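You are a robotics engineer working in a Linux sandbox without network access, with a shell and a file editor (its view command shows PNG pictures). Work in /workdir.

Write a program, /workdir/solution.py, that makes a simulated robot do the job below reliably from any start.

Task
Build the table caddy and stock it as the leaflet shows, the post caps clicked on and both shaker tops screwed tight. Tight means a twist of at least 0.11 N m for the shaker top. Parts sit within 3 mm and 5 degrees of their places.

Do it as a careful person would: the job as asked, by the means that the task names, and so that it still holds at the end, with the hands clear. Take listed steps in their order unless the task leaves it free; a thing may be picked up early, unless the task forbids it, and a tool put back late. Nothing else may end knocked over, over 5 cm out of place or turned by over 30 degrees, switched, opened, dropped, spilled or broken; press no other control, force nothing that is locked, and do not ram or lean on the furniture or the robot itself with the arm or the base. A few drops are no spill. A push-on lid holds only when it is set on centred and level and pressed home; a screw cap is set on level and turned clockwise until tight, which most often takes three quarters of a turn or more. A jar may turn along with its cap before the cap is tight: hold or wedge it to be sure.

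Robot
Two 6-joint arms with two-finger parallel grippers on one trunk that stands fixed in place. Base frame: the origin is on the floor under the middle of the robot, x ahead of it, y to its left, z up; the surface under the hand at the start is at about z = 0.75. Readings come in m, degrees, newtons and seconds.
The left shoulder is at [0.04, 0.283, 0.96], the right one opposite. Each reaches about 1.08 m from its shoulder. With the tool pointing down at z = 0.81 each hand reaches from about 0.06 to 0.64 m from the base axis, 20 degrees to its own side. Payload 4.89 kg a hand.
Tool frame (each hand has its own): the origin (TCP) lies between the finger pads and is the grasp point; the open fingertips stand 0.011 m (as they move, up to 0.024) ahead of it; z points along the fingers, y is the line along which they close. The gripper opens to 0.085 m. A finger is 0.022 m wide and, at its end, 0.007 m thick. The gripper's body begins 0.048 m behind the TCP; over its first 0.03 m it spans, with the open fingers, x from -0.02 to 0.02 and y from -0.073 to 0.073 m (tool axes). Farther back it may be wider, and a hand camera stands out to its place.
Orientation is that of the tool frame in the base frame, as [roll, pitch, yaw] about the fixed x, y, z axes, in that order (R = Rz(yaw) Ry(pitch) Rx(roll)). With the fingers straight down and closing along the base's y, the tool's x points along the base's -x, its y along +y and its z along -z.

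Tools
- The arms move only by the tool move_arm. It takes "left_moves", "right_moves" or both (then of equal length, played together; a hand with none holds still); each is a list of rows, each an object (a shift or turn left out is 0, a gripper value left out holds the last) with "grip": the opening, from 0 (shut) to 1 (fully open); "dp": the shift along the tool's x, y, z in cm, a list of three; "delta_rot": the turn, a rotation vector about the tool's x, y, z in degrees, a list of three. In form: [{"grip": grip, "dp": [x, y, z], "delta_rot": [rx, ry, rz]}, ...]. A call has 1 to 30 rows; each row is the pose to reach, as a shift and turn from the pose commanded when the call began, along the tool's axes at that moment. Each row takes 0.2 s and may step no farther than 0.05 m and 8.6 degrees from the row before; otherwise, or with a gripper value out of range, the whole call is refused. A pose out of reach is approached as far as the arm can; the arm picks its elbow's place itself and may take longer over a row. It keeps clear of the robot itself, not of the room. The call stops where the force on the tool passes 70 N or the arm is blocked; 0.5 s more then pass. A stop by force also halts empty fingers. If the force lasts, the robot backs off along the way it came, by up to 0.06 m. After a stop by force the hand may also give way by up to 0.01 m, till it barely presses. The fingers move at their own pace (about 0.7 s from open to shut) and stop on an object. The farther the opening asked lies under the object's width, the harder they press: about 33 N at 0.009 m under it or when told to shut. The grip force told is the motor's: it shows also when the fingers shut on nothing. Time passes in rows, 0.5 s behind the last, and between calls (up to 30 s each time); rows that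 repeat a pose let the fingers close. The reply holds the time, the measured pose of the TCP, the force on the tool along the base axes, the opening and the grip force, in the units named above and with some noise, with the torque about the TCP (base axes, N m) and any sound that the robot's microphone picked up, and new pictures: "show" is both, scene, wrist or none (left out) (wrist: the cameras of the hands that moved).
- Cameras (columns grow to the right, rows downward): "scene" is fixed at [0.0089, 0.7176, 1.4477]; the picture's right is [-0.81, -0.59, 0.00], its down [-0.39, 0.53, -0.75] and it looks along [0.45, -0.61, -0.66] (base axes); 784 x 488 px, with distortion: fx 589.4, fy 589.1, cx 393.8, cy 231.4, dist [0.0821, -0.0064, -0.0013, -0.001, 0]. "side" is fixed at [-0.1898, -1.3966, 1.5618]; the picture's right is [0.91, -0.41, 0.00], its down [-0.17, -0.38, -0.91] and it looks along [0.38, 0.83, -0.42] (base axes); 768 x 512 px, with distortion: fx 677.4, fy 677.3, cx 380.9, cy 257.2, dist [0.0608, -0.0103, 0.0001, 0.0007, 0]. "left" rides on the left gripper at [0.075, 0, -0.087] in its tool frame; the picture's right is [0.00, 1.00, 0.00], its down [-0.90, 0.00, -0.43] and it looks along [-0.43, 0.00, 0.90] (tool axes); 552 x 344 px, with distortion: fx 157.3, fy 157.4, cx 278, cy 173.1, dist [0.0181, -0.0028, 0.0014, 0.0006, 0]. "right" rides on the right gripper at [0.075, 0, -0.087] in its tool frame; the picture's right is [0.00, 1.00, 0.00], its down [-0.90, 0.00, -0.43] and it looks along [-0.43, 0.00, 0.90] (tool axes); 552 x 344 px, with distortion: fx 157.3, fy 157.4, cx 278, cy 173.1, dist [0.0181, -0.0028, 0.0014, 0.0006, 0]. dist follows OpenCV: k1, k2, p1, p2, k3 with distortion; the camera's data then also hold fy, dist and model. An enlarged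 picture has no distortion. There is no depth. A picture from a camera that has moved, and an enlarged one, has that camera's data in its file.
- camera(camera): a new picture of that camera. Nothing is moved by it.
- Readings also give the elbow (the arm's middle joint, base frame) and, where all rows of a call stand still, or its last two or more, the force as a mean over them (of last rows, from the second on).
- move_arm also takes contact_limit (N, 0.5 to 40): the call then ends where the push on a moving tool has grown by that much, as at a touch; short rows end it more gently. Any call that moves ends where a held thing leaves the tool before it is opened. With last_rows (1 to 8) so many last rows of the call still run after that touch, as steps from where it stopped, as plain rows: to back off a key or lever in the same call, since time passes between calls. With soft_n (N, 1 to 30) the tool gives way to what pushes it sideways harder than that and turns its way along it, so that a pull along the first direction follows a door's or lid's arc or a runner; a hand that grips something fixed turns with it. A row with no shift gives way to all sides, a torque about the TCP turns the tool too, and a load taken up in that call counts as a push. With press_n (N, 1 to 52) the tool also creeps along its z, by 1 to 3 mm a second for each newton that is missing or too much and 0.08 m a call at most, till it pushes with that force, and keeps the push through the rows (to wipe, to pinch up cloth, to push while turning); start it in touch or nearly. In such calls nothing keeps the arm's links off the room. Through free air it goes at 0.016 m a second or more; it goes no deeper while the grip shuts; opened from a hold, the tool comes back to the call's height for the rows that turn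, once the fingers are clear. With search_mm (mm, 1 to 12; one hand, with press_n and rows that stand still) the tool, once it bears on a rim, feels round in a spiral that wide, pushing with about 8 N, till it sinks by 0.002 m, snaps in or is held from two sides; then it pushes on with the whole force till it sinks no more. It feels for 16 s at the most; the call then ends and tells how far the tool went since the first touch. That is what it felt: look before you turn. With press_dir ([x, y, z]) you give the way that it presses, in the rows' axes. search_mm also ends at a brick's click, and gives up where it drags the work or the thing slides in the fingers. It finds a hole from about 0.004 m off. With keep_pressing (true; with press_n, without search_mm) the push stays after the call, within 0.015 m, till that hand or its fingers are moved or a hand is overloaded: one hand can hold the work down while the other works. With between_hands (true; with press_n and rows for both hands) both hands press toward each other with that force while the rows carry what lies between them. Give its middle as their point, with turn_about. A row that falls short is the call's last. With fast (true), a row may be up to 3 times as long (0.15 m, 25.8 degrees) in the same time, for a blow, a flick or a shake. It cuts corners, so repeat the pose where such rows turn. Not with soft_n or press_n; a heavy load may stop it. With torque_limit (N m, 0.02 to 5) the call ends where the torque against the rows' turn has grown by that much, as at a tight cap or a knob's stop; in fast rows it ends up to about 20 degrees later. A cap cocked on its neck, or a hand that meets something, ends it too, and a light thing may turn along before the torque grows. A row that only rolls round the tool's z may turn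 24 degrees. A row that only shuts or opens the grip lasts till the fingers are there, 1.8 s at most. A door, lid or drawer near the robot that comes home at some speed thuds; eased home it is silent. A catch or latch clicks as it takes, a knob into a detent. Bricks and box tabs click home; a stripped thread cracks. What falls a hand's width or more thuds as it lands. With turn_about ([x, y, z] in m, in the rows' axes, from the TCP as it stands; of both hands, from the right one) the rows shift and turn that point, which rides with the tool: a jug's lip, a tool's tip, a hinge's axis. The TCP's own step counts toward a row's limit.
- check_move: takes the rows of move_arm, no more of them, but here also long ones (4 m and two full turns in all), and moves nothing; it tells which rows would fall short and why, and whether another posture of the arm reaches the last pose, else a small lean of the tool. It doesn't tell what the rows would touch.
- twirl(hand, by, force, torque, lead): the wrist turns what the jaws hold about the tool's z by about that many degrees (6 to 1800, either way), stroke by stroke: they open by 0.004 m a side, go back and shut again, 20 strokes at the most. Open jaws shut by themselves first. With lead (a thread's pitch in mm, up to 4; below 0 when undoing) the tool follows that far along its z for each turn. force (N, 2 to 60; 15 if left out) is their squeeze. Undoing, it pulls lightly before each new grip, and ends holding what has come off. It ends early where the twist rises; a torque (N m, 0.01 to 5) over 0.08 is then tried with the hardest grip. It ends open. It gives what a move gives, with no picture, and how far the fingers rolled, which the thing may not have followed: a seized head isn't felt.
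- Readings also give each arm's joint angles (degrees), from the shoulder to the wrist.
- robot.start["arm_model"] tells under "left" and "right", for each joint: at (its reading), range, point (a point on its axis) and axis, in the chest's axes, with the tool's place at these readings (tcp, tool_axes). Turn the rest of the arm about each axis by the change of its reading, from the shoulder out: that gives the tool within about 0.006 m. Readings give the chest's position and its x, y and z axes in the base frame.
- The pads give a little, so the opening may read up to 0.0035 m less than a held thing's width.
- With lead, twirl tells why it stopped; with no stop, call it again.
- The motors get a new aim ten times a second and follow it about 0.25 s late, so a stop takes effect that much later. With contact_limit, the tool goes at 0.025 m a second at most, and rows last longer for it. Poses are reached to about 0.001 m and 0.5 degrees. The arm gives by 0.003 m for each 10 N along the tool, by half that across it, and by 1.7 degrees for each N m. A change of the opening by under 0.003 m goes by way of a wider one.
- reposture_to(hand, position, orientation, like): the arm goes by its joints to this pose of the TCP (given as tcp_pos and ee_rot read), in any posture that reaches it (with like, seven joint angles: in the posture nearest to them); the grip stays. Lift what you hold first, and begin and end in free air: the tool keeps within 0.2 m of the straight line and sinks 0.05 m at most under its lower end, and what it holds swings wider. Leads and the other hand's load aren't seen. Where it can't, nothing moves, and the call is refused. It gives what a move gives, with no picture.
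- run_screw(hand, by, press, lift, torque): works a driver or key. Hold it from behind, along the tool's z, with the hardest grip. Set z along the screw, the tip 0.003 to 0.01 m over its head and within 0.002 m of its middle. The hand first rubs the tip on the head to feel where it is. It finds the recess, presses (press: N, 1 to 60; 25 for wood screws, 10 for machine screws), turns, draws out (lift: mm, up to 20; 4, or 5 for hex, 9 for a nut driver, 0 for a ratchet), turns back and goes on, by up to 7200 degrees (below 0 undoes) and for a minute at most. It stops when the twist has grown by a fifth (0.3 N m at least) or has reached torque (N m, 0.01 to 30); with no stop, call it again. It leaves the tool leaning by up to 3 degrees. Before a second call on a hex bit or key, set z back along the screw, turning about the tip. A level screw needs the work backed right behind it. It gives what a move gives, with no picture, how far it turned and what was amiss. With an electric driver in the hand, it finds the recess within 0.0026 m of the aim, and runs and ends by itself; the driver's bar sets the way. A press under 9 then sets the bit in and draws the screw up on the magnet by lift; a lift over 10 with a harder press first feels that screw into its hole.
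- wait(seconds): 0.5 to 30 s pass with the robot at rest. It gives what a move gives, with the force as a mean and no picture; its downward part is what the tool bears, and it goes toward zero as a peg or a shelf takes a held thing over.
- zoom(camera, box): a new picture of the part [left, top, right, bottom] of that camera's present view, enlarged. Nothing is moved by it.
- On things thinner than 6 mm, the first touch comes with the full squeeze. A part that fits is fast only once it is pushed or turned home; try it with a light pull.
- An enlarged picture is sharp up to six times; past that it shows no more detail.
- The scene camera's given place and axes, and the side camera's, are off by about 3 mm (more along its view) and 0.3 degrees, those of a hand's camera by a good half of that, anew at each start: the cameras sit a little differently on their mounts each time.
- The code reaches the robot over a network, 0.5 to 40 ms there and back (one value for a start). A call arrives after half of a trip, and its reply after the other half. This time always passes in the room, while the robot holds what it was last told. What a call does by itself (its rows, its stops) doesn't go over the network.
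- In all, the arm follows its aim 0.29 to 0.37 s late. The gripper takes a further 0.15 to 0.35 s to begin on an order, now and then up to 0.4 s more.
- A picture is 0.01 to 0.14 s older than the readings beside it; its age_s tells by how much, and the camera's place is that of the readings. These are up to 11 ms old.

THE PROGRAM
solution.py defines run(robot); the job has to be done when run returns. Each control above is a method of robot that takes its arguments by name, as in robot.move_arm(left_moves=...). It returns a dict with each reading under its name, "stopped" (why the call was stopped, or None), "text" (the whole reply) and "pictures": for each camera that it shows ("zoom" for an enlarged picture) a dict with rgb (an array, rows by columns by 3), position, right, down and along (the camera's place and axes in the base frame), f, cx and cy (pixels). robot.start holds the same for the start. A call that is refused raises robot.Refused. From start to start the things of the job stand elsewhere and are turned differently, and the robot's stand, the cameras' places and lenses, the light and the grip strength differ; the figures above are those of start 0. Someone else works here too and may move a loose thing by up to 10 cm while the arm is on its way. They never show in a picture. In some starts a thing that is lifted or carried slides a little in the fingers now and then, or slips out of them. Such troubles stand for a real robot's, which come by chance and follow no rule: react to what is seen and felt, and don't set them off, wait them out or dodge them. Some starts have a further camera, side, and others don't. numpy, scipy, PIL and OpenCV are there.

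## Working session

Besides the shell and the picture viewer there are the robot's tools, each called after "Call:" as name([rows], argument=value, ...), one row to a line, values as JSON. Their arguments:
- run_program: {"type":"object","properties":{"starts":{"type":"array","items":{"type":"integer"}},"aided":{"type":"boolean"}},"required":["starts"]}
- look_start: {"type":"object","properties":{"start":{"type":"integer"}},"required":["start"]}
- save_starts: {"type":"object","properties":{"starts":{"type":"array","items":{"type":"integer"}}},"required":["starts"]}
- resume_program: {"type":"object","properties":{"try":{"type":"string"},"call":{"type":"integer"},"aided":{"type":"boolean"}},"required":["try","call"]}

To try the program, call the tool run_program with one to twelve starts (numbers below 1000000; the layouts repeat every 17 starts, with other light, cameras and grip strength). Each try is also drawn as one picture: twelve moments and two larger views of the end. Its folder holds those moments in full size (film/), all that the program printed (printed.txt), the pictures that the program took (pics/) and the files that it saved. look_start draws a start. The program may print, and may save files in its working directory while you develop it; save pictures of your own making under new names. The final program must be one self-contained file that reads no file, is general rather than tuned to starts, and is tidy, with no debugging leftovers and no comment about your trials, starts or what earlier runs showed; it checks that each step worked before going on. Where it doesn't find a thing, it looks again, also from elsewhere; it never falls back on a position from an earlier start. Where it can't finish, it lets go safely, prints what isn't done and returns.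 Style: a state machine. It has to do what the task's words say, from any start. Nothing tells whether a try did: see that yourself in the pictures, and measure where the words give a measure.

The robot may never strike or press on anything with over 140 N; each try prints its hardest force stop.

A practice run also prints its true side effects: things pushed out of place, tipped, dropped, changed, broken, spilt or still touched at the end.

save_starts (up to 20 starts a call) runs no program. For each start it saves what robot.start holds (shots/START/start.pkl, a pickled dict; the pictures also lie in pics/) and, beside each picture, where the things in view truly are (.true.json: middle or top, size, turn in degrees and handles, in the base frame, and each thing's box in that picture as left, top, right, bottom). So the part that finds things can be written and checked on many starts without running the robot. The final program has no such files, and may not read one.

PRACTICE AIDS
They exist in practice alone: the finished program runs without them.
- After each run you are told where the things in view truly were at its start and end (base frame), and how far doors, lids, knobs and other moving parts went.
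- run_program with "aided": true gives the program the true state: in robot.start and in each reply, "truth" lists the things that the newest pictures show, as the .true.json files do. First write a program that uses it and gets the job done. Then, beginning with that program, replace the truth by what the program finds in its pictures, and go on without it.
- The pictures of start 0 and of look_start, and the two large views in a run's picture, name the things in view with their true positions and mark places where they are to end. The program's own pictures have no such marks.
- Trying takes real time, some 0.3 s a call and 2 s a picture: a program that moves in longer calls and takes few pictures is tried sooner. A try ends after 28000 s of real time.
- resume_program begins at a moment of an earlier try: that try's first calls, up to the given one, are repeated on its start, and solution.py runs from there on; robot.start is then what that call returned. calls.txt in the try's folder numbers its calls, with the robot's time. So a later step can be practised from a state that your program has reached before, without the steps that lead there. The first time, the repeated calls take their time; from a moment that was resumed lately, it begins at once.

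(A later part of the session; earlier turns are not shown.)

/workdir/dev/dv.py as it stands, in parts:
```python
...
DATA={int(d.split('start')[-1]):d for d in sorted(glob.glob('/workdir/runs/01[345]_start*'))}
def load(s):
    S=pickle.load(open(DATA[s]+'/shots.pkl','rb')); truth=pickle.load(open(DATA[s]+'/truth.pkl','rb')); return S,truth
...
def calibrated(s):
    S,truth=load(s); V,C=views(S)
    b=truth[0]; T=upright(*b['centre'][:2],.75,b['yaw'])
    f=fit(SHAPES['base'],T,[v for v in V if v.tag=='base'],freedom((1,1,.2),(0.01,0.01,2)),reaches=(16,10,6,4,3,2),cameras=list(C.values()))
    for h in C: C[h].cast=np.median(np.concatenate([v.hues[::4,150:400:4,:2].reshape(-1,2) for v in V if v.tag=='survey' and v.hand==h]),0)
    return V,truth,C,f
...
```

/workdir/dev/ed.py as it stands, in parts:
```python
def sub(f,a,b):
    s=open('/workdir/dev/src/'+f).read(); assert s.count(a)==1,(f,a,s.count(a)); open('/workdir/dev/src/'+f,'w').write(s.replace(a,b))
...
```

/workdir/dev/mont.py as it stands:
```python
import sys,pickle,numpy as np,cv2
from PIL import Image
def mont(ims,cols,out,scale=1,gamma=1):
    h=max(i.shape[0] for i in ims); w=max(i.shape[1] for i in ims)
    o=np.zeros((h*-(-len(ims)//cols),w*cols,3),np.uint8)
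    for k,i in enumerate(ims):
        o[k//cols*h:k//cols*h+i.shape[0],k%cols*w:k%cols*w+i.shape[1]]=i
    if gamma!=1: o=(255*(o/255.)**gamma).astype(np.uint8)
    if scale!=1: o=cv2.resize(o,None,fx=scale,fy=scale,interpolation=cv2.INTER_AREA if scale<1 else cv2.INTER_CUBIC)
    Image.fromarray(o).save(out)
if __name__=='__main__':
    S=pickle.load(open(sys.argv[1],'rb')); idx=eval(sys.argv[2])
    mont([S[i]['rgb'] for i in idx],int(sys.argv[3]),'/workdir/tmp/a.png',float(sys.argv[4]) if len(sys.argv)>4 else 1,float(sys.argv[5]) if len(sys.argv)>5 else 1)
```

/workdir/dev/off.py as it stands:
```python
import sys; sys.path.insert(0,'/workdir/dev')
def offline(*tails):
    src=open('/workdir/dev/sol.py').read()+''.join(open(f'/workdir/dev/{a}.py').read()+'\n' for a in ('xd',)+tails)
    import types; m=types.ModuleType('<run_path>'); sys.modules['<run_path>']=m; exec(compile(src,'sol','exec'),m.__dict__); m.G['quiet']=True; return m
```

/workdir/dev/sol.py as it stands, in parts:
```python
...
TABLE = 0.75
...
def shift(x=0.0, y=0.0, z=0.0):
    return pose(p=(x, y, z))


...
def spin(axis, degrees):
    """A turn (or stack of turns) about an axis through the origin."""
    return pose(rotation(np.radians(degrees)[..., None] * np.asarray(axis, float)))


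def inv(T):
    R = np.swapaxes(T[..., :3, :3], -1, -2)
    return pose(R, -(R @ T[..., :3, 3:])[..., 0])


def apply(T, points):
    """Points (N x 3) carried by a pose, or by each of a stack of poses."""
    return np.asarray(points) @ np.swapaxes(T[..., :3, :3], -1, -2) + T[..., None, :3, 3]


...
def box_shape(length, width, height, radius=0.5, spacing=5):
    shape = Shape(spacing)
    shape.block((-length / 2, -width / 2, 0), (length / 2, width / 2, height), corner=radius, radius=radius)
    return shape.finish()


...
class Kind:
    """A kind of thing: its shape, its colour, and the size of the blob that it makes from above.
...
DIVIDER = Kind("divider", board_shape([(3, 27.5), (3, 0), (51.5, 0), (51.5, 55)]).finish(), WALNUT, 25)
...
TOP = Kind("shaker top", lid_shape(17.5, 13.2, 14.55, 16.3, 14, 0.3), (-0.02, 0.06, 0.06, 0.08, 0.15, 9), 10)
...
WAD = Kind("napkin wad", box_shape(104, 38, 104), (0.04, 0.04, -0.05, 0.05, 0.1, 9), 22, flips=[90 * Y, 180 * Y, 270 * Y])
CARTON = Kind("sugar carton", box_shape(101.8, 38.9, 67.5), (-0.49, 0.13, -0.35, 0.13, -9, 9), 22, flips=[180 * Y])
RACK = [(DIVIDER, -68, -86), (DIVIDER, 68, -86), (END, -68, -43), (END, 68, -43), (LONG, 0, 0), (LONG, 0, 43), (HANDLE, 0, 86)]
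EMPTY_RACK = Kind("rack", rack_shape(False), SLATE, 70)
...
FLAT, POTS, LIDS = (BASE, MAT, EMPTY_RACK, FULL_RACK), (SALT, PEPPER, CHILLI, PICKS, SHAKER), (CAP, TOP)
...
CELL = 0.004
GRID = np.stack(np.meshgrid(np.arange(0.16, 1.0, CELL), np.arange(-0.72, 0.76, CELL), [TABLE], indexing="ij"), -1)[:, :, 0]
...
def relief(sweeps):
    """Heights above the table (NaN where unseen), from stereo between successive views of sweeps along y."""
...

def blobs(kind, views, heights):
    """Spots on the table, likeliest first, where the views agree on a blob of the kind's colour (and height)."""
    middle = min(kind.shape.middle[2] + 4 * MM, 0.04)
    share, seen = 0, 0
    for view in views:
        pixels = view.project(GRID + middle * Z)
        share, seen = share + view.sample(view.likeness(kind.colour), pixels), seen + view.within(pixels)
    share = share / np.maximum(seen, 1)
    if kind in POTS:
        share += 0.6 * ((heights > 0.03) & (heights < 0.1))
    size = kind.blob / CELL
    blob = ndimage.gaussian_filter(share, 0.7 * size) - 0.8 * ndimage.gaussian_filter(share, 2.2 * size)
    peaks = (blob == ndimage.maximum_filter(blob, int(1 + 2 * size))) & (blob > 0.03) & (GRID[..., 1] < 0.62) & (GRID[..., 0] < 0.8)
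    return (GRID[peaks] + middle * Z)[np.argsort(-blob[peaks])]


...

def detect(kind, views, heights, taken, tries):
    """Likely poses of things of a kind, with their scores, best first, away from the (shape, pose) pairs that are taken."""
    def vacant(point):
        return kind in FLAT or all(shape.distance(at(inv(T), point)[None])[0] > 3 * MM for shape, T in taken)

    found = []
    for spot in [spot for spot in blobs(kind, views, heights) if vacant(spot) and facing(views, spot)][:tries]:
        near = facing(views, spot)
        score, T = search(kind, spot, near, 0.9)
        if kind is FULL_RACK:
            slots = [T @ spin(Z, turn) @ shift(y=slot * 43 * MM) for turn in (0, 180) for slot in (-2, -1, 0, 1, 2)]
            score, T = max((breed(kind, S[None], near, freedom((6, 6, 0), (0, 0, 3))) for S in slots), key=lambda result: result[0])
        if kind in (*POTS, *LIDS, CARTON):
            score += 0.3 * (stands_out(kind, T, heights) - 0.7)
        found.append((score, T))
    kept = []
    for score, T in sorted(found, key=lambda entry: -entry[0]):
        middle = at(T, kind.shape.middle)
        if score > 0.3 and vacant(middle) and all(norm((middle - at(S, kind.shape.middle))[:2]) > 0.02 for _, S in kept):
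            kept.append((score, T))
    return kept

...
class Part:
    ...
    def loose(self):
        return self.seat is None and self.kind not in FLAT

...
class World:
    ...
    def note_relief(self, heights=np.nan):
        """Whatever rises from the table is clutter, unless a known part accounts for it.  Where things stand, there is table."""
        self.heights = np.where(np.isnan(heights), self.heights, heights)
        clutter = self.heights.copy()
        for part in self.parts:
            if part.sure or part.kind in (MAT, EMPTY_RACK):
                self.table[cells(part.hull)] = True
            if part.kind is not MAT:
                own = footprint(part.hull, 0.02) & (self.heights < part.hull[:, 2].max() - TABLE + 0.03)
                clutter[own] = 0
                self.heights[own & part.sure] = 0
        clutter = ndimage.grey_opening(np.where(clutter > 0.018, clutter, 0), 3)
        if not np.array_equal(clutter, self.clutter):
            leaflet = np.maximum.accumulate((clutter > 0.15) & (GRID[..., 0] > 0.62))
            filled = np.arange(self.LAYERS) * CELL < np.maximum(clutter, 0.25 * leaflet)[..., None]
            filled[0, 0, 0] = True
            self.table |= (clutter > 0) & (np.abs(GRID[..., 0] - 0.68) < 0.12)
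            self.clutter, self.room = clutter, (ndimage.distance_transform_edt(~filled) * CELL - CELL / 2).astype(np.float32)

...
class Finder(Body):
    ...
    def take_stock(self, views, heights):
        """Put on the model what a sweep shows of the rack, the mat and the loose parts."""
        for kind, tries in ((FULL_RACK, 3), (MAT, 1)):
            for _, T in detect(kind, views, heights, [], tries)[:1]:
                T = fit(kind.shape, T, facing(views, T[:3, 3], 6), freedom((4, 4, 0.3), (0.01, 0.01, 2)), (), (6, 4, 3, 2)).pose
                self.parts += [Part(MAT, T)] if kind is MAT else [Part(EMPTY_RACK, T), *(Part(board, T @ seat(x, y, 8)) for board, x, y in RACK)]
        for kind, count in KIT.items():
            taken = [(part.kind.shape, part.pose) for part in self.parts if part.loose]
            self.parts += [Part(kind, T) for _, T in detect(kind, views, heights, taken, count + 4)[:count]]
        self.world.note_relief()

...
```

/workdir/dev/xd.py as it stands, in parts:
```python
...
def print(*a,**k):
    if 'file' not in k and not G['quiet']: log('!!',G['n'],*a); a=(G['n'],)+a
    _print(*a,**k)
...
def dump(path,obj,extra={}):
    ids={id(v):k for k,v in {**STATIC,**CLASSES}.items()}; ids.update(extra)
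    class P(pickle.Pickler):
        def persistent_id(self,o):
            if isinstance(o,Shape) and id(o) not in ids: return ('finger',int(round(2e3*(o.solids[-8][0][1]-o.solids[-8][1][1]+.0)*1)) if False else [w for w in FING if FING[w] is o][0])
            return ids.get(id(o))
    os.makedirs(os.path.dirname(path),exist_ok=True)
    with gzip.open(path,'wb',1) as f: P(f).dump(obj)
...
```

View /workdir/tmp/a.png

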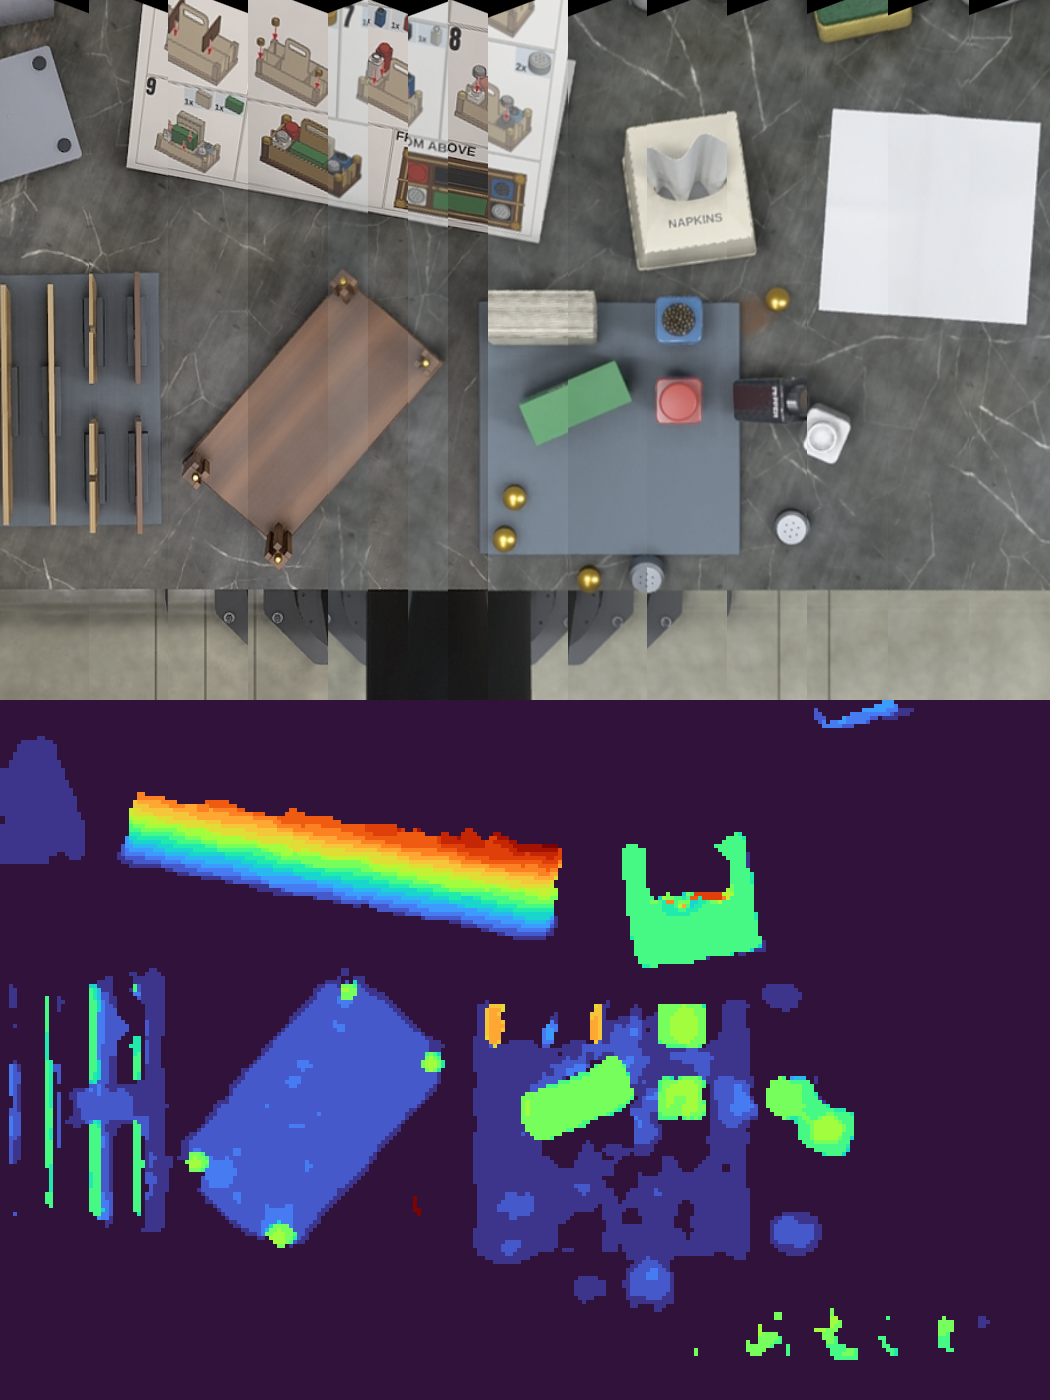

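```bash
cd /workdir && for r in runs/043_start38 runs/044_start5[23478] runs/044_start61; do echo $r; grep " study " $r/log.txt | awk '{print $4,$6,$8,$(NF-2),$NF,$(NF-8),$(NF-7)}' | awk '{printf "%s:%s/%s t%s c%s %s,%s | ", $1,$2,$3,int($4),$5,$6,$7} END {print ""}' | sed 's/(//g' | cut -c1-2600; done
```

```text
runs/043_start38
CARTON:0.71/207 t0 c0.99 435.2,72.4 | CAP:0.79/126 t0 c0.95 455.4,186.3 | PICKS:0.63/246 t0 c0.35 415.1,-420.1 | TOP:0.74/264 t0 c0.80 566.3,-440.7 | CAP:0.77/125 t0 c0.94 630.6,-388.3 | CHILLI:0.60/297 t0 c0.80 640.3,-258.0 | WAD:0.71/255 t0 c0.91 625.2,-145.7 | PEPPER:0.59/322 t0 c0.62 523.5,-174.9 | SALT:0.80/330 t0 c0.92 461.4,-34.9 | CAP:0.88/128 t0 c0.93 386.0,-7.7 | CAP:0.83/127 t0 c0.95 423.4,-293.2 | TOP:0.75/263 t0 c0.78 510.3,-291.1 | LONG:0.92/288 t0 c0.68 520.3,365.1 | LONG:0.89/179 t0 c0.88 519.8,407.8 | END:0.81/218 t0 c0.81 452.0,321.9 | END:0.79/188 t0 c0.78 588.0,321.8 | HANDLE:0.73/609 t0 c0.87 519.8,450.1 | DIVIDER:0.76/217 t0 c0.63 452.1,278.5 | DIVIDER:0.83/160 t0 c0.53 587.7,278.5 | CAP:0.87/126 t0 c0.94 631.0,-391.0 | 
runs/044_start52
CAP:0.89/126 t0 c0.94 465.7,-490.2 | PICKS:0.56/239 t0 c0.48 475.2,-322.3 | WAD:0.69/255 t0 c0.99 525.2,-195.1 | CARTON:0.73/207 t0 c1.00 453.0,-195.0 | PEPPER:0.60/314 t0 c0.63 385.0,-339.0 | TOP:0.77/266 t0 c0.87 340.2,-439.4 | TOP:0.77/259 t0 c0.85 296.3,-255.3 | CHILLI:0.52/304 t0 c0.87 375.1,-147.1 | CAP:0.86/127 t0 c0.90 668.6,-224.8 | SALT:0.84/302 t0 c0.95 409.4,165.5 | CAP:0.67/128 t0 c0.94 270.7,-365.2 | CAP:0.88/126 t0 c0.93 266.5,-134.0 | LONG:0.90/290 t0 c0.54 438.6,337.6 | LONG:0.72/289 t0 c0.77 432.1,380.4 | END:0.83/179 t0 c0.71 377.1,285.5 | END:0.79/203 t0 c0.77 511.7,305.5 | HANDLE:0.72/702 t0 c0.88 425.8,423.1 | DIVIDER:0.83/188 t0 c0.49 383.4,243.7 | DIVIDER:0.73/206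 t0 c0.56 517.6,262.8 | CAP:0.77/126 t0 c0.95 671.6,-220.0 | TOP:0.81/265 t0 c0.86 401.2,144.0 | CARTON:0.66/220 t0 c1.00 379.7,-207.8 | 
runs/044_start53
PEPPER:0.50/321 t15 c0.54 414.7,51.3 | CAP:0.81/128 t0 c0.93 462.5,134.2 | TOP:0.69/269 t0 c0.89 440.8,219.1 | CAP:0.74/125 t0 c0.96 465.5,291.9 | SALT:0.16/316 t6 c0.93 753.7,139.5 | PICKS:0.69/247 t0 c0.03 407.7,-290.5 | CAP:0.85/126 t0 c0.91 498.9,-328.1 | CARTON:0.80/187 t0 c0.94 598.1,-212.4 | WAD:0.69/215 t0 c0.95 618.5,-41.0 | CHILLI:0.62/289 t0 c0.84 427.2,-48.6 | TOP:0.76/257 t0 c0.81 411.6,-202.2 | CAP:0.38/117 t19 c0.86 373.3,-90.2 | PICKS:0.61/230 t0 c0.47 686.8,-82.3 | SALT:0.76/314 t0 c0.90 407.1,-290.1 | CAP:0.44/109 t8 c0.89 375.2,-89.7 | LONG:0.88/281 t0 c0.78 530.4,464.9 | LONG:0.83/184 t0 c0.86 531.1,508.0 | END:0.73/224 t0 c0.83 462.0,422.7 | END:0.70/224 t0 c0.81 597.8,422.0 | HANDLE:0.68/670 t2 c0.89 531.6,552.0 | DIVIDER:0.77/220 t0 c0.67 461.6,381.1 | DIVIDER:0.74/170 t0 c0.59 597.2,379.6 | CAP:0.59/126 t28 c0.92 377.7,-89.9 | 
runs/044_start54
CAP:0.79/126 t0 c0.93 381.5,76.8 | CHILLI:0.52/295 t11 c0.90 438.4,-354.7 | TOP:0.63/261 t0 c0.93 539.3,-424.8 | PICKS:0.47/211 t7 c0.37 563.3,-294.5 | WAD:0.54/242 t0 c0.96 575.2,-145.2 | CARTON:0.63/220 t0 c0.95 458.8,-94.2 | TOP:0.64/260 t0 c0.83 518.8,-209.1 | CAP:0.76/128 t0 c0.91 483.9,-420.7 | CAP:0.78/125 t0 c0.90 374.8,-297.1 | PEPPER:0.47/315 t0 c0.47 346.1,-234.3 | SALT:0.74/306 t0 c0.94 347.5,19.1 | CAP:0.83/128 t0 c0.94 317.9,-163.6 | LONG:0.90/282 t0 c0.76 476.8,363.6 | LONG:0.87/184 t0 c0.89 478.2,406.6 | END:0.72/220 t0 c0.85 408.0,322.8 | END:0.70/186 t0 c0.83 543.9,319.5 | HANDLE:0.72/664 t0 c0.84 479.4,451.6 | DIVIDER:0.80/218 t0 c0.65 407.1,281.6 | DIVIDER:0.82/156 t0 c0.65 542.5,277.8 | CAP:0.76/127 t0 c0.91 379.9,-298.4 | TOP:0.13/262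 t85 c0.17 547.4,-425.0 | TOP:0.63/261 t0 c0.91 531.9,-367.7 | 
runs/044_start57
TOP:0.48/263 t100 c0.96 722.4,157.2 | SALT:0.83/321 t0 c0.95 470.4,-375.6 | CAP:0.86/128 t0 c0.93 602.1,-328.6 | PICKS:0.56/251 t0 c0.43 575.0,-230.0 | CHILLI:0.52/291 t0 c0.78 503.0,-230.1 | WAD:0.73/215 t0 c0.95 575.0,-95.3 | PEPPER:0.44/236 t88 c0.34 696.8,-43.8 | CARTON:0.71/240 t0 c1.00 500.9,-125.3 | CAP:0.86/124 t0 c0.94 401.0,-65.2 | CAP:0.80/125 t0 c0.95 358.9,-55.1 | CAP:0.85/95 t0 c0.93 314.8,-139.1 | TOP:0.71/265 t0 c0.89 369.0,-342.7 | LONG:0.91/311 t0 c0.75 498.0,398.0 | LONG:0.89/203 t0 c0.87 497.5,441.0 | END:0.80/222 t0 c0.83 430.7,354.0 | END:0.83/195 t0 c0.83 566.7,355.8 | HANDLE:0.70/635 t2 c0.89 497.0,484.2 | DIVIDER:0.84/199 t0 c0.54 431.4,311.2 | DIVIDER:0.75/220 t0 c0.70 567.1,312.9 | PEPPER:0.47/234 t90 c0.27 694.9,-43.2 | PEPPER:0.36/263 t90 c0.26 694.0,-42.3 | PEPPER:0.61/319 t45 c0.67 500.3,-298.7 | PEPPER:0.60/327 t0 c0.70 379.8,8.0 | TOP:0.44/264 t101 c0.87 722.4,155.7 | TOP:0.42/194 t65 c0.87 705.7,154.9 | TOP:0.51/306 t83 c0.88 704.0,150.1 | TOP:0.47/305 t82 c0.86 703.5,151.4 | TOP:0.58/193 t77 c0.86 705.4,153.6 | TOP:0.63/193 t78 c0.86 706.2,156.9 | 
runs/044_start58
CHILLI:0.67/291 t0 c0.78 419.7,-493.0 | TOP:0.79/270 t0 c0.80 536.8,-458.5 | PICKS:0.68/249 t0 c0.40 604.0,-375.0 | WAD:0.64/282 t0 c0.77 625.6,-195.1 | SALT:0.75/299 t0 c0.70 567.3,-202.8 | CAP:0.83/127 t0 c0.91 641.7,-28.6 | CARTON:0.80/220 t0 c0.95 511.3,-81.8 | PEPPER:0.67/314 t0 c0.48 441.1,-164.0 | CAP:0.80/126 t0 c0.87 429.6,-95.6 | CAP:0.88/126 t0 c0.91 429.2,-17.6 | TOP:0.82/267 t0 c0.71 517.1,-292.0 | CAP:0.80/126 t0 c0.92 461.1,-333.9 | LONG:0.89/266 t0 c0.64 524.2,331.3 | LONG:0.79/249 t0 c0.80 516.6,373.9 | END:0.73/226 t0 c0.82 464.5,277.7 | END:0.79/193 t0 c0.80 598.7,300.9 | HANDLE:0.68/703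 t2 c0.88 509.5,416.4 | DIVIDER:0.84/155 t0 c0.46 471.6,235.1 | DIVIDER:0.67/224 t0 c0.66 606.0,258.0 | SALT:0.06/315 t0 c0.00 558.8,-191.7 | SALT:0.68/317 t0 c0.81 506.9,-187.8 | CARTON:0.61/200 t0 c0.98 458.7,-186.9 | 
runs/044_start61
CARTON:0.74/240 t0 c0.93 509.8,-435.6 | PICKS:0.56/233 t0 c0.41 545.9,-341.2 | SALT:0.72/322 t0 c0.93 623.0,-339.4 | CHILLI:0.51/301 t0 c0.90 631.4,-474.8 | WAD:0.73/255 t0 c0.99 624.8,-245.4 | CAP:0.79/126 t0 c0.81 563.2,-243.0 | CAP:0.83/128 t0 c0.89 457.0,-362.1 | PEPPER:0.57/320 t0 c0.50 400.9,-216.2 | TOP:0.74/262 t0 c0.86 479.0,-214.9 | CAP:0.82/128 t0 c0.85 431.9,-430.1 | CAP:0.81/126 t0 c0.89 365.2,-310.1 | TOP:0.77/270 t0 c0.84 500.9,-541.2 | LONG:0.82/314 t0 c0.69 533.0,276.9 | LONG:0.69/257 t0 c0.87 534.2,319.7 | END:0.66/203 t0 c0.79 464.2,235.4 | END:0.73/226 t0 c0.80 600.2,232.6 | HANDLE:0.69/649 t0 c0.91 535.5,362.8 | DIVIDER:0.72/203 t0 c0.54 463.4,192.8 | DIVIDER:0.68/223 t0 c0.72 599.2,189.9 | SALT:0.12/238 t90 c0.01 585.3,-349.5 | SALT:0.81/303 t0 c0.93 594.4,-401.4 | CHILLI:0.19/293 t7 c0.17 632.7,-460.3 | CHILLI:0.62/242 t90 c0.82 663.5,-531.4 | CHILLI:0.50/299 t0 c0.90 419.1,98.9 | 
```

```bash
cd /workdir && cat > tmp/t3.py <<'E'
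import sys; sys.path.insert(0,'dev')
from dv import *
ims=[];R={}
for s in sorted(DATA):
    V,truth,C,f=calibrated(s)
    SV=[v for v in V if v.tag=='survey']
    h=relief([[v for v in SV if v.hand==a] for a in('left','right')]); R[s]=h
    hm=cv2.applyColorMap(np.clip(np.nan_to_num(h)/.16*255,0,255).astype(np.uint8),cv2.COLORMAP_TURBO)[::-1,::-1].copy()
    cv2.putText(hm,str(s%17),(3,15),0,.5,(255,255,255)); ims.append(hm)
pickle.dump(R,open('tmp/reliefs.pkl','wb'))
ims+= [0*ims[0]]*(-len(ims)%4)
cv2.imwrite('tmp/a.png',np.vstack([np.hstack(ims[k:k+4]) for k in range(0,len(ims),4)]))
E
time python3 tmp/t3.py
```

```text
real	0m40.600s
user	0m36.496s
sys	0m2.798s
```

View /workdir/tmp/a.png

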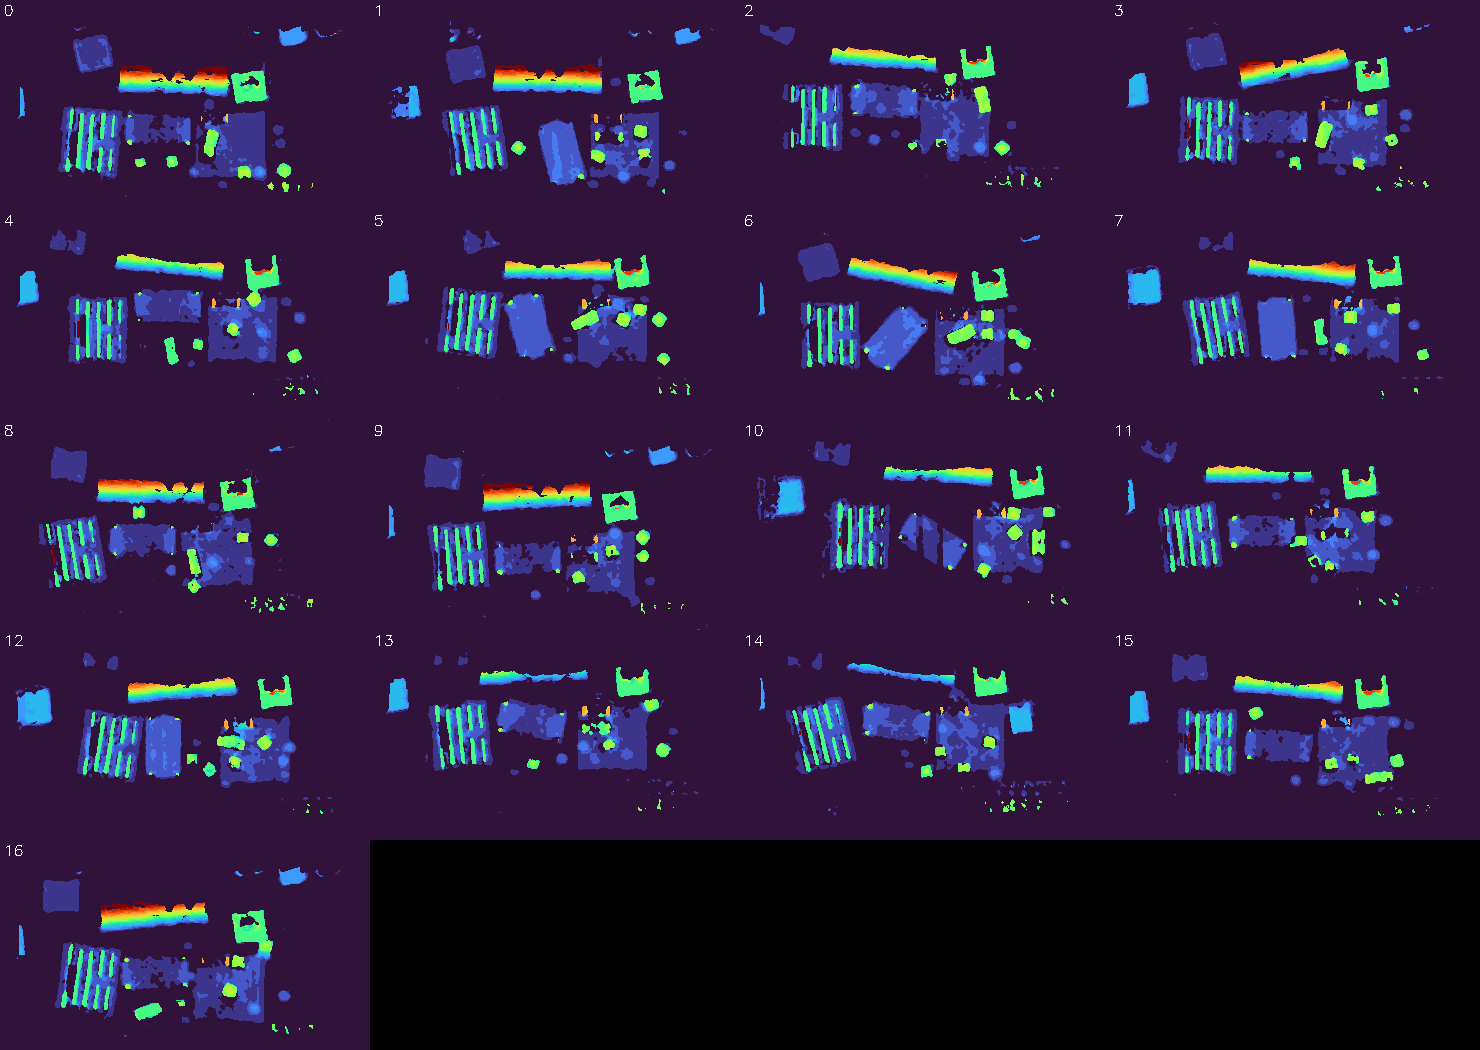

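```bash
cd /workdir && cat > tmp/t4.py <<'E'
import sys; sys.path.insert(0,'dev')
from dv import *
R=pickle.load(open('tmp/reliefs.pkl','rb'))
for s,h in R.items():
    lab,n=ndimage.label(h>0.018)
    best=max(range(1,n+1),key=lambda k:np.ptp(GRID[lab==k][:,1])*(GRID[lab==k][:,0].mean()>.62))
    P=GRID[lab==best].copy(); P[:,2]=h[lab==best]; k=np.ones(len(P),bool)
    for it in range(6):
        A=np.c_[np.ones(len(P)),P[:,1],P[:,2]]; c=np.linalg.lstsq(A[k],P[k,0],rcond=None)[0]; r=P[:,0]-A@c; k=abs(r)<max(.005,2*r[k].std())
    th=np.arctan(c[1]); u=P[k,1]*np.cos(th)+P[k,0]*np.sin(th)
    print(s%17,'foot %.3f ang %.1f lean %.3f'%(c[0],np.degrees(th),c[2]*np.cos(th)),'width %.3f'%np.ptp(u),'y %.3f'%P[k,1].mean(),'hmax %.2f'%P[k,2].max(),k.sum(),len(k))
E
python3 tmp/t4.py; ls shots | head -30; ls start0/pics
```

```text
0 foot 0.616 ang 1.9 lean 0.601 width 0.432 y 0.067 hmax 0.19 1959 2191
1 foot 0.622 ang 1.3 lean 0.602 width 0.432 y 0.049 hmax 0.19 2108 2296
2 foot 0.707 ang 4.3 lean 0.627 width 0.422 y 0.195 hmax 0.12 1344 1462
3 foot 0.686 ang -12.0 lean 0.608 width 0.432 y 0.043 hmax 0.18 1591 1913
4 foot 0.725 ang 6.1 lean 0.632 width 0.428 y 0.077 hmax 0.12 1147 1333
5 foot 0.714 ang 0.8 lean 0.612 width 0.576 y -0.010 hmax 0.14 1496 2243
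6 foot 0.671 ang 10.4 lean 0.604 width 0.427 y 0.101 hmax 0.16 1655 1799
7 foot 0.711 ang 6.5 lean 0.606 width 0.425 y -0.025 hmax 0.14 1486 1631
8 foot 0.663 ang -0.0 lean 0.614 width 0.420 y 0.174 hmax 0.15 1728 1932
9 foot 0.645 ang -3.2 lean 0.591 width 0.430 y 0.102 hmax 0.19 1975 2202
10 foot 0.743 ang 3.8 lean 0.643 width 0.429 y -0.076 hmax 0.12 943 1188
11 foot 0.742 ang -0.5 lean 0.639 width 0.332 y 0.225 hmax 0.12 999 1053
12 foot 0.719 ang -4.9 lean 0.609 width 0.431 y 0.045 hmax 0.14 1395 1568
13 foot 0.795 ang -5.3 lean 0.687 width 0.176 y 0.238 hmax 0.09 388 429
14 foot 0.783 ang 9.3 lean 0.647 width 0.426 y 0.098 hmax 0.07 491 577
15 foot 0.720 ang 6.2 lean 0.618 width 0.431 y 0.033 hmax 0.14 1255 1462
16 foot 0.658 ang -5.7 lean 0.604 width 0.427 y 0.166 hmax 0.18 1968 2093
0
1
10
11
12
13
14
15
16
2
3
4
5
6
7
8
9
000_left.json
000_left.png
000_right.json
000_right.png
000_scene.json
000_scene.png
000_side.json
000_side.png
```

View /workdir/start0/pics/000_scene.png

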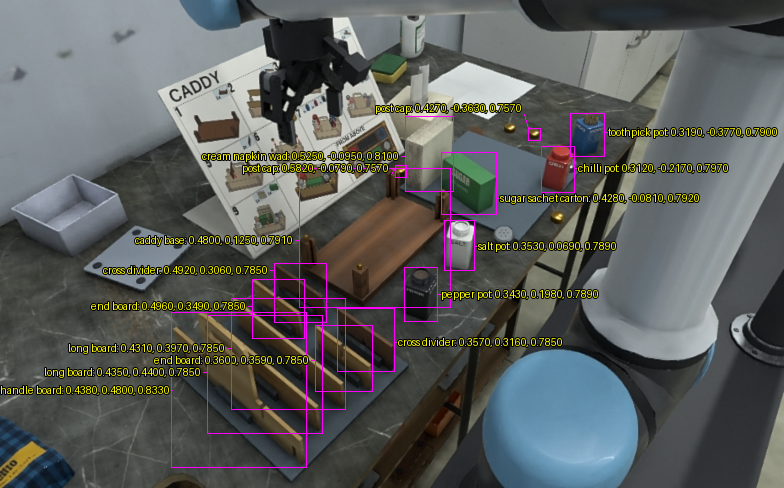

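```bash
cd /workdir && cat > tmp/e1.py <<'E'
import sys; sys.path.insert(0,'dev'); from ed import *
sub('30_parts','''RACK = [(DIVIDER''','''LEAFLET, LEAFLET_LEAN = Kind("leaflet", box_shape(150, 426, 300, spacing=12), WAD.colour, 90), 31
RACK = [(DIVIDER''')
sub('45_find','''def blobs(kind, views, heights):''','''def find_leaflet(heights):
    """The pose of the leaflet with the space behind it, as a list of one or none.  It shows in the relief as a long slope."""
    def densest(values, width):
        marks = np.arange(-1, 1, 0.002)
        counts = np.searchsorted(np.sort(values), marks + width / 2) - np.searchsorted(np.sort(values), marks - width / 2)
        return counts.max(), marks[counts == counts.max()].mean()

    points = (GRID + heights[..., None] * Z)[(heights > 0.018) & (GRID[..., 0] > 0.6)]
    leans = shift(z=TABLE) @ spin(Z, np.arange(-25, 26)) @ spin(Y, LEAFLET_LEAN)
    lean = max(leans, key=lambda T: densest(apply(inv(T), points)[:, 0], 0.01)[0])
    local, size = apply(inv(lean), points), LEAFLET.shape.high
    depth = densest(local[:, 0], 0.01)[1]
    count, middle = densest(local[np.abs(local[:, 0] - depth) < 0.005, 1], 2 * size[1])
    return [lean @ shift(depth + size[0], middle, depth * math.tan(math.radians(LEAFLET_LEAN)))] * int(count > 150)


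def blobs(kind, views, heights):''')
sub('45_find','''    if kind in POTS:
        share += 0.6 * ((heights > 0.03) & (heights < 0.1))
''','''    if kind in (*POTS, TOP):
        share += 0.6 * (np.abs(heights - 0.02) < 0.015 if kind is TOP else np.abs(heights - 0.065) < 0.035)
''')
sub('45_find','''def detect(kind, views, heights, taken, tries):''','''def detect(kind, views, heights, taken, tries, least=0.3):''')
sub('45_find','if score > 0.3 and vacant','if score > least and vacant')
sub('60_world','''        return self.seat is None and self.kind not in FLAT''','''        return self.seat is None and self.kind not in (*FLAT, LEAFLET)''')
sub('60_world','''            leaflet = np.maximum.accumulate((clutter > 0.15) & (GRID[..., 0] > 0.62))
            filled = np.arange(self.LAYERS) * CELL < np.maximum(clutter, 0.25 * leaflet)[..., None]
''','''            filled = np.arange(self.LAYERS) * CELL < clutter[..., None]
''')
sub('67_finder','''        """Put on the model what a sweep shows of the rack, the mat and the loose parts."""
''','''        """Put on the model what a sweep shows of the rack, the mat and the loose parts."""
''')
E
python3 tmp/e1.py; cat dev/ed.py; sed -n 1,200p dev/fake.py
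```

```text
def sub(f,a,b):
    s=open('/workdir/dev/src/'+f).read(); assert s.count(a)==1,(f,a,s.count(a)); open('/workdir/dev/src/'+f,'w').write(s.replace(a,b))
def cut(f,a,b,new):
    s=open('/workdir/dev/src/'+f).read(); i=s.index(a); j=s.index(b,i) if b else len(s); open('/workdir/dev/src/'+f,'w').write(s[:i]+new+s[j:])
import os,sys,pickle,time,types,traceback; sys.path.insert(0,'/workdir/dev')
import numpy as np
from off import offline
m=offline(); globals().update({k:v for k,v in m.__dict__.items() if not k.startswith('__') and k!='print'})
VERB=len(sys.argv)>2
m.log=(lambda *a:print(*a) if a[0]!='   ' and a[0]!=' >' else None) if VERB else (lambda *a:None)
import dv
class Fake:
    def __init__(s):
        s.start=pickle.load(open('/workdir/shots/0/start.pkl','rb')); s.r={k:v for k,v in s.start.items() if k not in('pictures',)}; s.job=None; s.zooms=0; s.on={}
    def move_arm(s,left_moves=None,right_moves=None,**o):
        n='left' if left_moves else 'right'; rows=left_moves or right_moves; a=getattr(s.job,n); T0=a.tcp; prev=T0
        assert len(rows)<=30
        for r in rows:
            T=T0@pose(rotation(np.radians(r['delta_rot'])),np.array(r['dp'])/100)
            assert norm((T-prev)[:3,3])<=.05 and (angle_between(T,prev)<8.6 or (angle_between(T,prev)<24 and T[:3,2]@prev[:3,2]>.9999)),(rel(prev,T)); prev=T
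            if a.slack(T)<-.5: print('   SLACK',n,a.slack(T),desc(T))
            if 'grip' in r: s.r[n+'_gripper_width']=r['grip']*.085 or s.on.get(n,0)
        s.r[n+'_tcp_pos']=T[:3,3]; s.r[n+'_ee_rot']=Rotation.from_matrix(T[:3,:3]).as_euler('xyz',degrees=True)
        s.r['clock']+=.5+.2*len(rows); return {**s.r,'stopped':None,'text':'heard: snap' if o.get('contact_limit',0)>20 else ''}
def zoom(self,arm,box): self.link.robot.zooms+=1; return types.SimpleNamespace(eye=at(arm.tcp,CAMERA[:3,3]))
m.Body.zoom=zoom
m.fit=lambda sh,T,*a,**k:Fit(T,.8,99,0); m.best_fit=lambda sh,T,*a,**k:Fit(T[0],.8,99,0); m.identify=m.fit; m.colouring=lambda *a:1; m.breed=lambda k,P,*a,**kw:(1,P[0])
_s=m.Hands.seize
def seize(self,plan,part):
    self.link.robot.on[plan.arm.name]=plan.grasp.width; S.append('%s:%s%.0f'%(part.kind.name.split()[-2:][0][:4],plan.arm.name[0],plan.cost)); _s(self,plan,part)
m.Hands.seize=seize
m.Fitter.set_on_neck=lambda self,arm,tool:arm.follow(moved(tool,5*MM*Z))
_st=m.Fitter.stroke
def stroke(self,arm,d,*a):
    S.append('arc%.0f'%d); _st(self,arm,d,*a); return True
m.Fitter.stroke=stroke
_pd=m.Hands.put_down
def put_down(self,arm,tool):
    p=arm.load; _pd(self,arm,tool); p.pose=level(p.kind.shape,moved(p.pose,-.001*Z))
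m.Hands.put_down=put_down
_g=m.Body.go_to_see
def gts(self,*a):
    r=_g(self,*a)
    if r is None: S.append('NOVIEW-'+sys._getframe(1).f_code.co_name)
    return r
m.Body.go_to_see=gts
for L in eval(sys.argv[1]):
    S=[]; t0=time.time(); R=Fake(); job=R.job=m.Job(R); P,H=pickle.load(open(f'/workdir/tmp/world{L}.pkl','rb')); H=np.nan_to_num(H)
    truth=pickle.load(open([d for s,d in dv.DATA.items() if s%17==L][0]+'/truth.pkl','rb'))
    parts=[Part(getattr(m,n),T) for n,T in P]; job.base.pose=min(parts[0].pose,parts[0].pose@spin(Z,180),key=lambda T:angle_between(T,spin(Z,-90))); job.base.sure=True
    for nn,T,ok in dv.truth_poses(truth):
        if nn in('salt','pepper','picks','chilli'):
            k=getattr(m,nn.upper()); p=[p for p in parts if p.kind is k]
            if not p: parts.append(Part(k,T)); p=parts[-1:]
            if norm(p[0].middle-at(T,k.shape.middle))>.01: p[0].pose=T
    for p in parts[1:]:
        if p.kind is TOP and tilt(p.pose)>90: p.pose=turned(p.pose,np.pi*p.pose[:3,0],p.middle)
        if p.kind in KIT and tilt(p.pose)<8 or p.kind is CARTON: p.pose=level(p.kind.shape,p.pose)
    for p in parts[1:]:
        if p.kind is CAP and L in(5,14) and tilt(p.pose)>60: p.pose=shift(*p.middle[:2],.75)
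        if p.kind is CAP and L==16 and norm(p.middle[:2]-(.455,-.003))<.01: p.pose=shift(.455,-.0045,.7645)@spin(X,180)
    if 'SKIP' in os.environ:
        for st in STEPS[:int(os.environ['SKIP'])]:
            for k,se in st:
                p=[p for p in parts if p.kind is k and p.seat is None][0]; p.seat=se; p.pose=job.base.pose@se; p.sure=True
                job.passed=int(os.environ['SKIP'])
    job.parts+=parts[1:]; job.world.note_relief(H)
    if 'SKIP' in os.environ:
        for p in parts: p.sure=True
        job.world.note_relief()
    job.survey=lambda:job.choose if 'SKIP' in os.environ else job.count
    def seek(kind,near=None): raise SystemError('seek '+kind.name)
    job.seek=seek
    import signal
    def hang(*a): raise SystemError('hang')
    signal.signal(signal.SIGALRM,hang); signal.alarm(240)
    try: job.run()
    except Exception: traceback.print_exc(limit=-8)
    print(L,' '.join(S),'| %.0fs sim, %d zooms, %.0f cpu'%(R.r['clock'],R.zooms,time.time()-t0),flush=True)Traceback (most recent call last):
  File "/workdir/tmp/e1.py", line 2, in <module>
    sub('30_parts','''RACK = [(DIVIDER''','''LEAFLET, LEAFLET_LEAN = Kind("leaflet", box_shape(150, 426, 300, spacing=12), WAD.colour, 90), 31
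    ~~~^^^^^^^^^^^^^^^^^^^^^^^^^^^^^^^^^^^^^^^^^^^^^^^^^^^^^^^^^^^^^^^^^^^^^^^^^^^^^^^^^^^^^^^^^^^^^^^^^^^^^^^^^^^^^^^^^^^^^^^^^^^^^^^^^^^^^^^
    RACK = [(DIVIDER''')
    ^^^^^^^^^^^^^^^^^^^^
  File "/workdir/dev/ed.py", line 2, in sub
    s=open('/workdir/dev/src/'+f).read(); assert s.count(a)==1,(f,a,s.count(a)); open('/workdir/dev/src/'+f,'w').write(s.replace(a,b))
      ~~~~^^^^^^^^^^^^^^^^^^^^^^^
FileNotFoundError: [Errno 2] No such file or directory: '/workdir/dev/src/30_parts'
```

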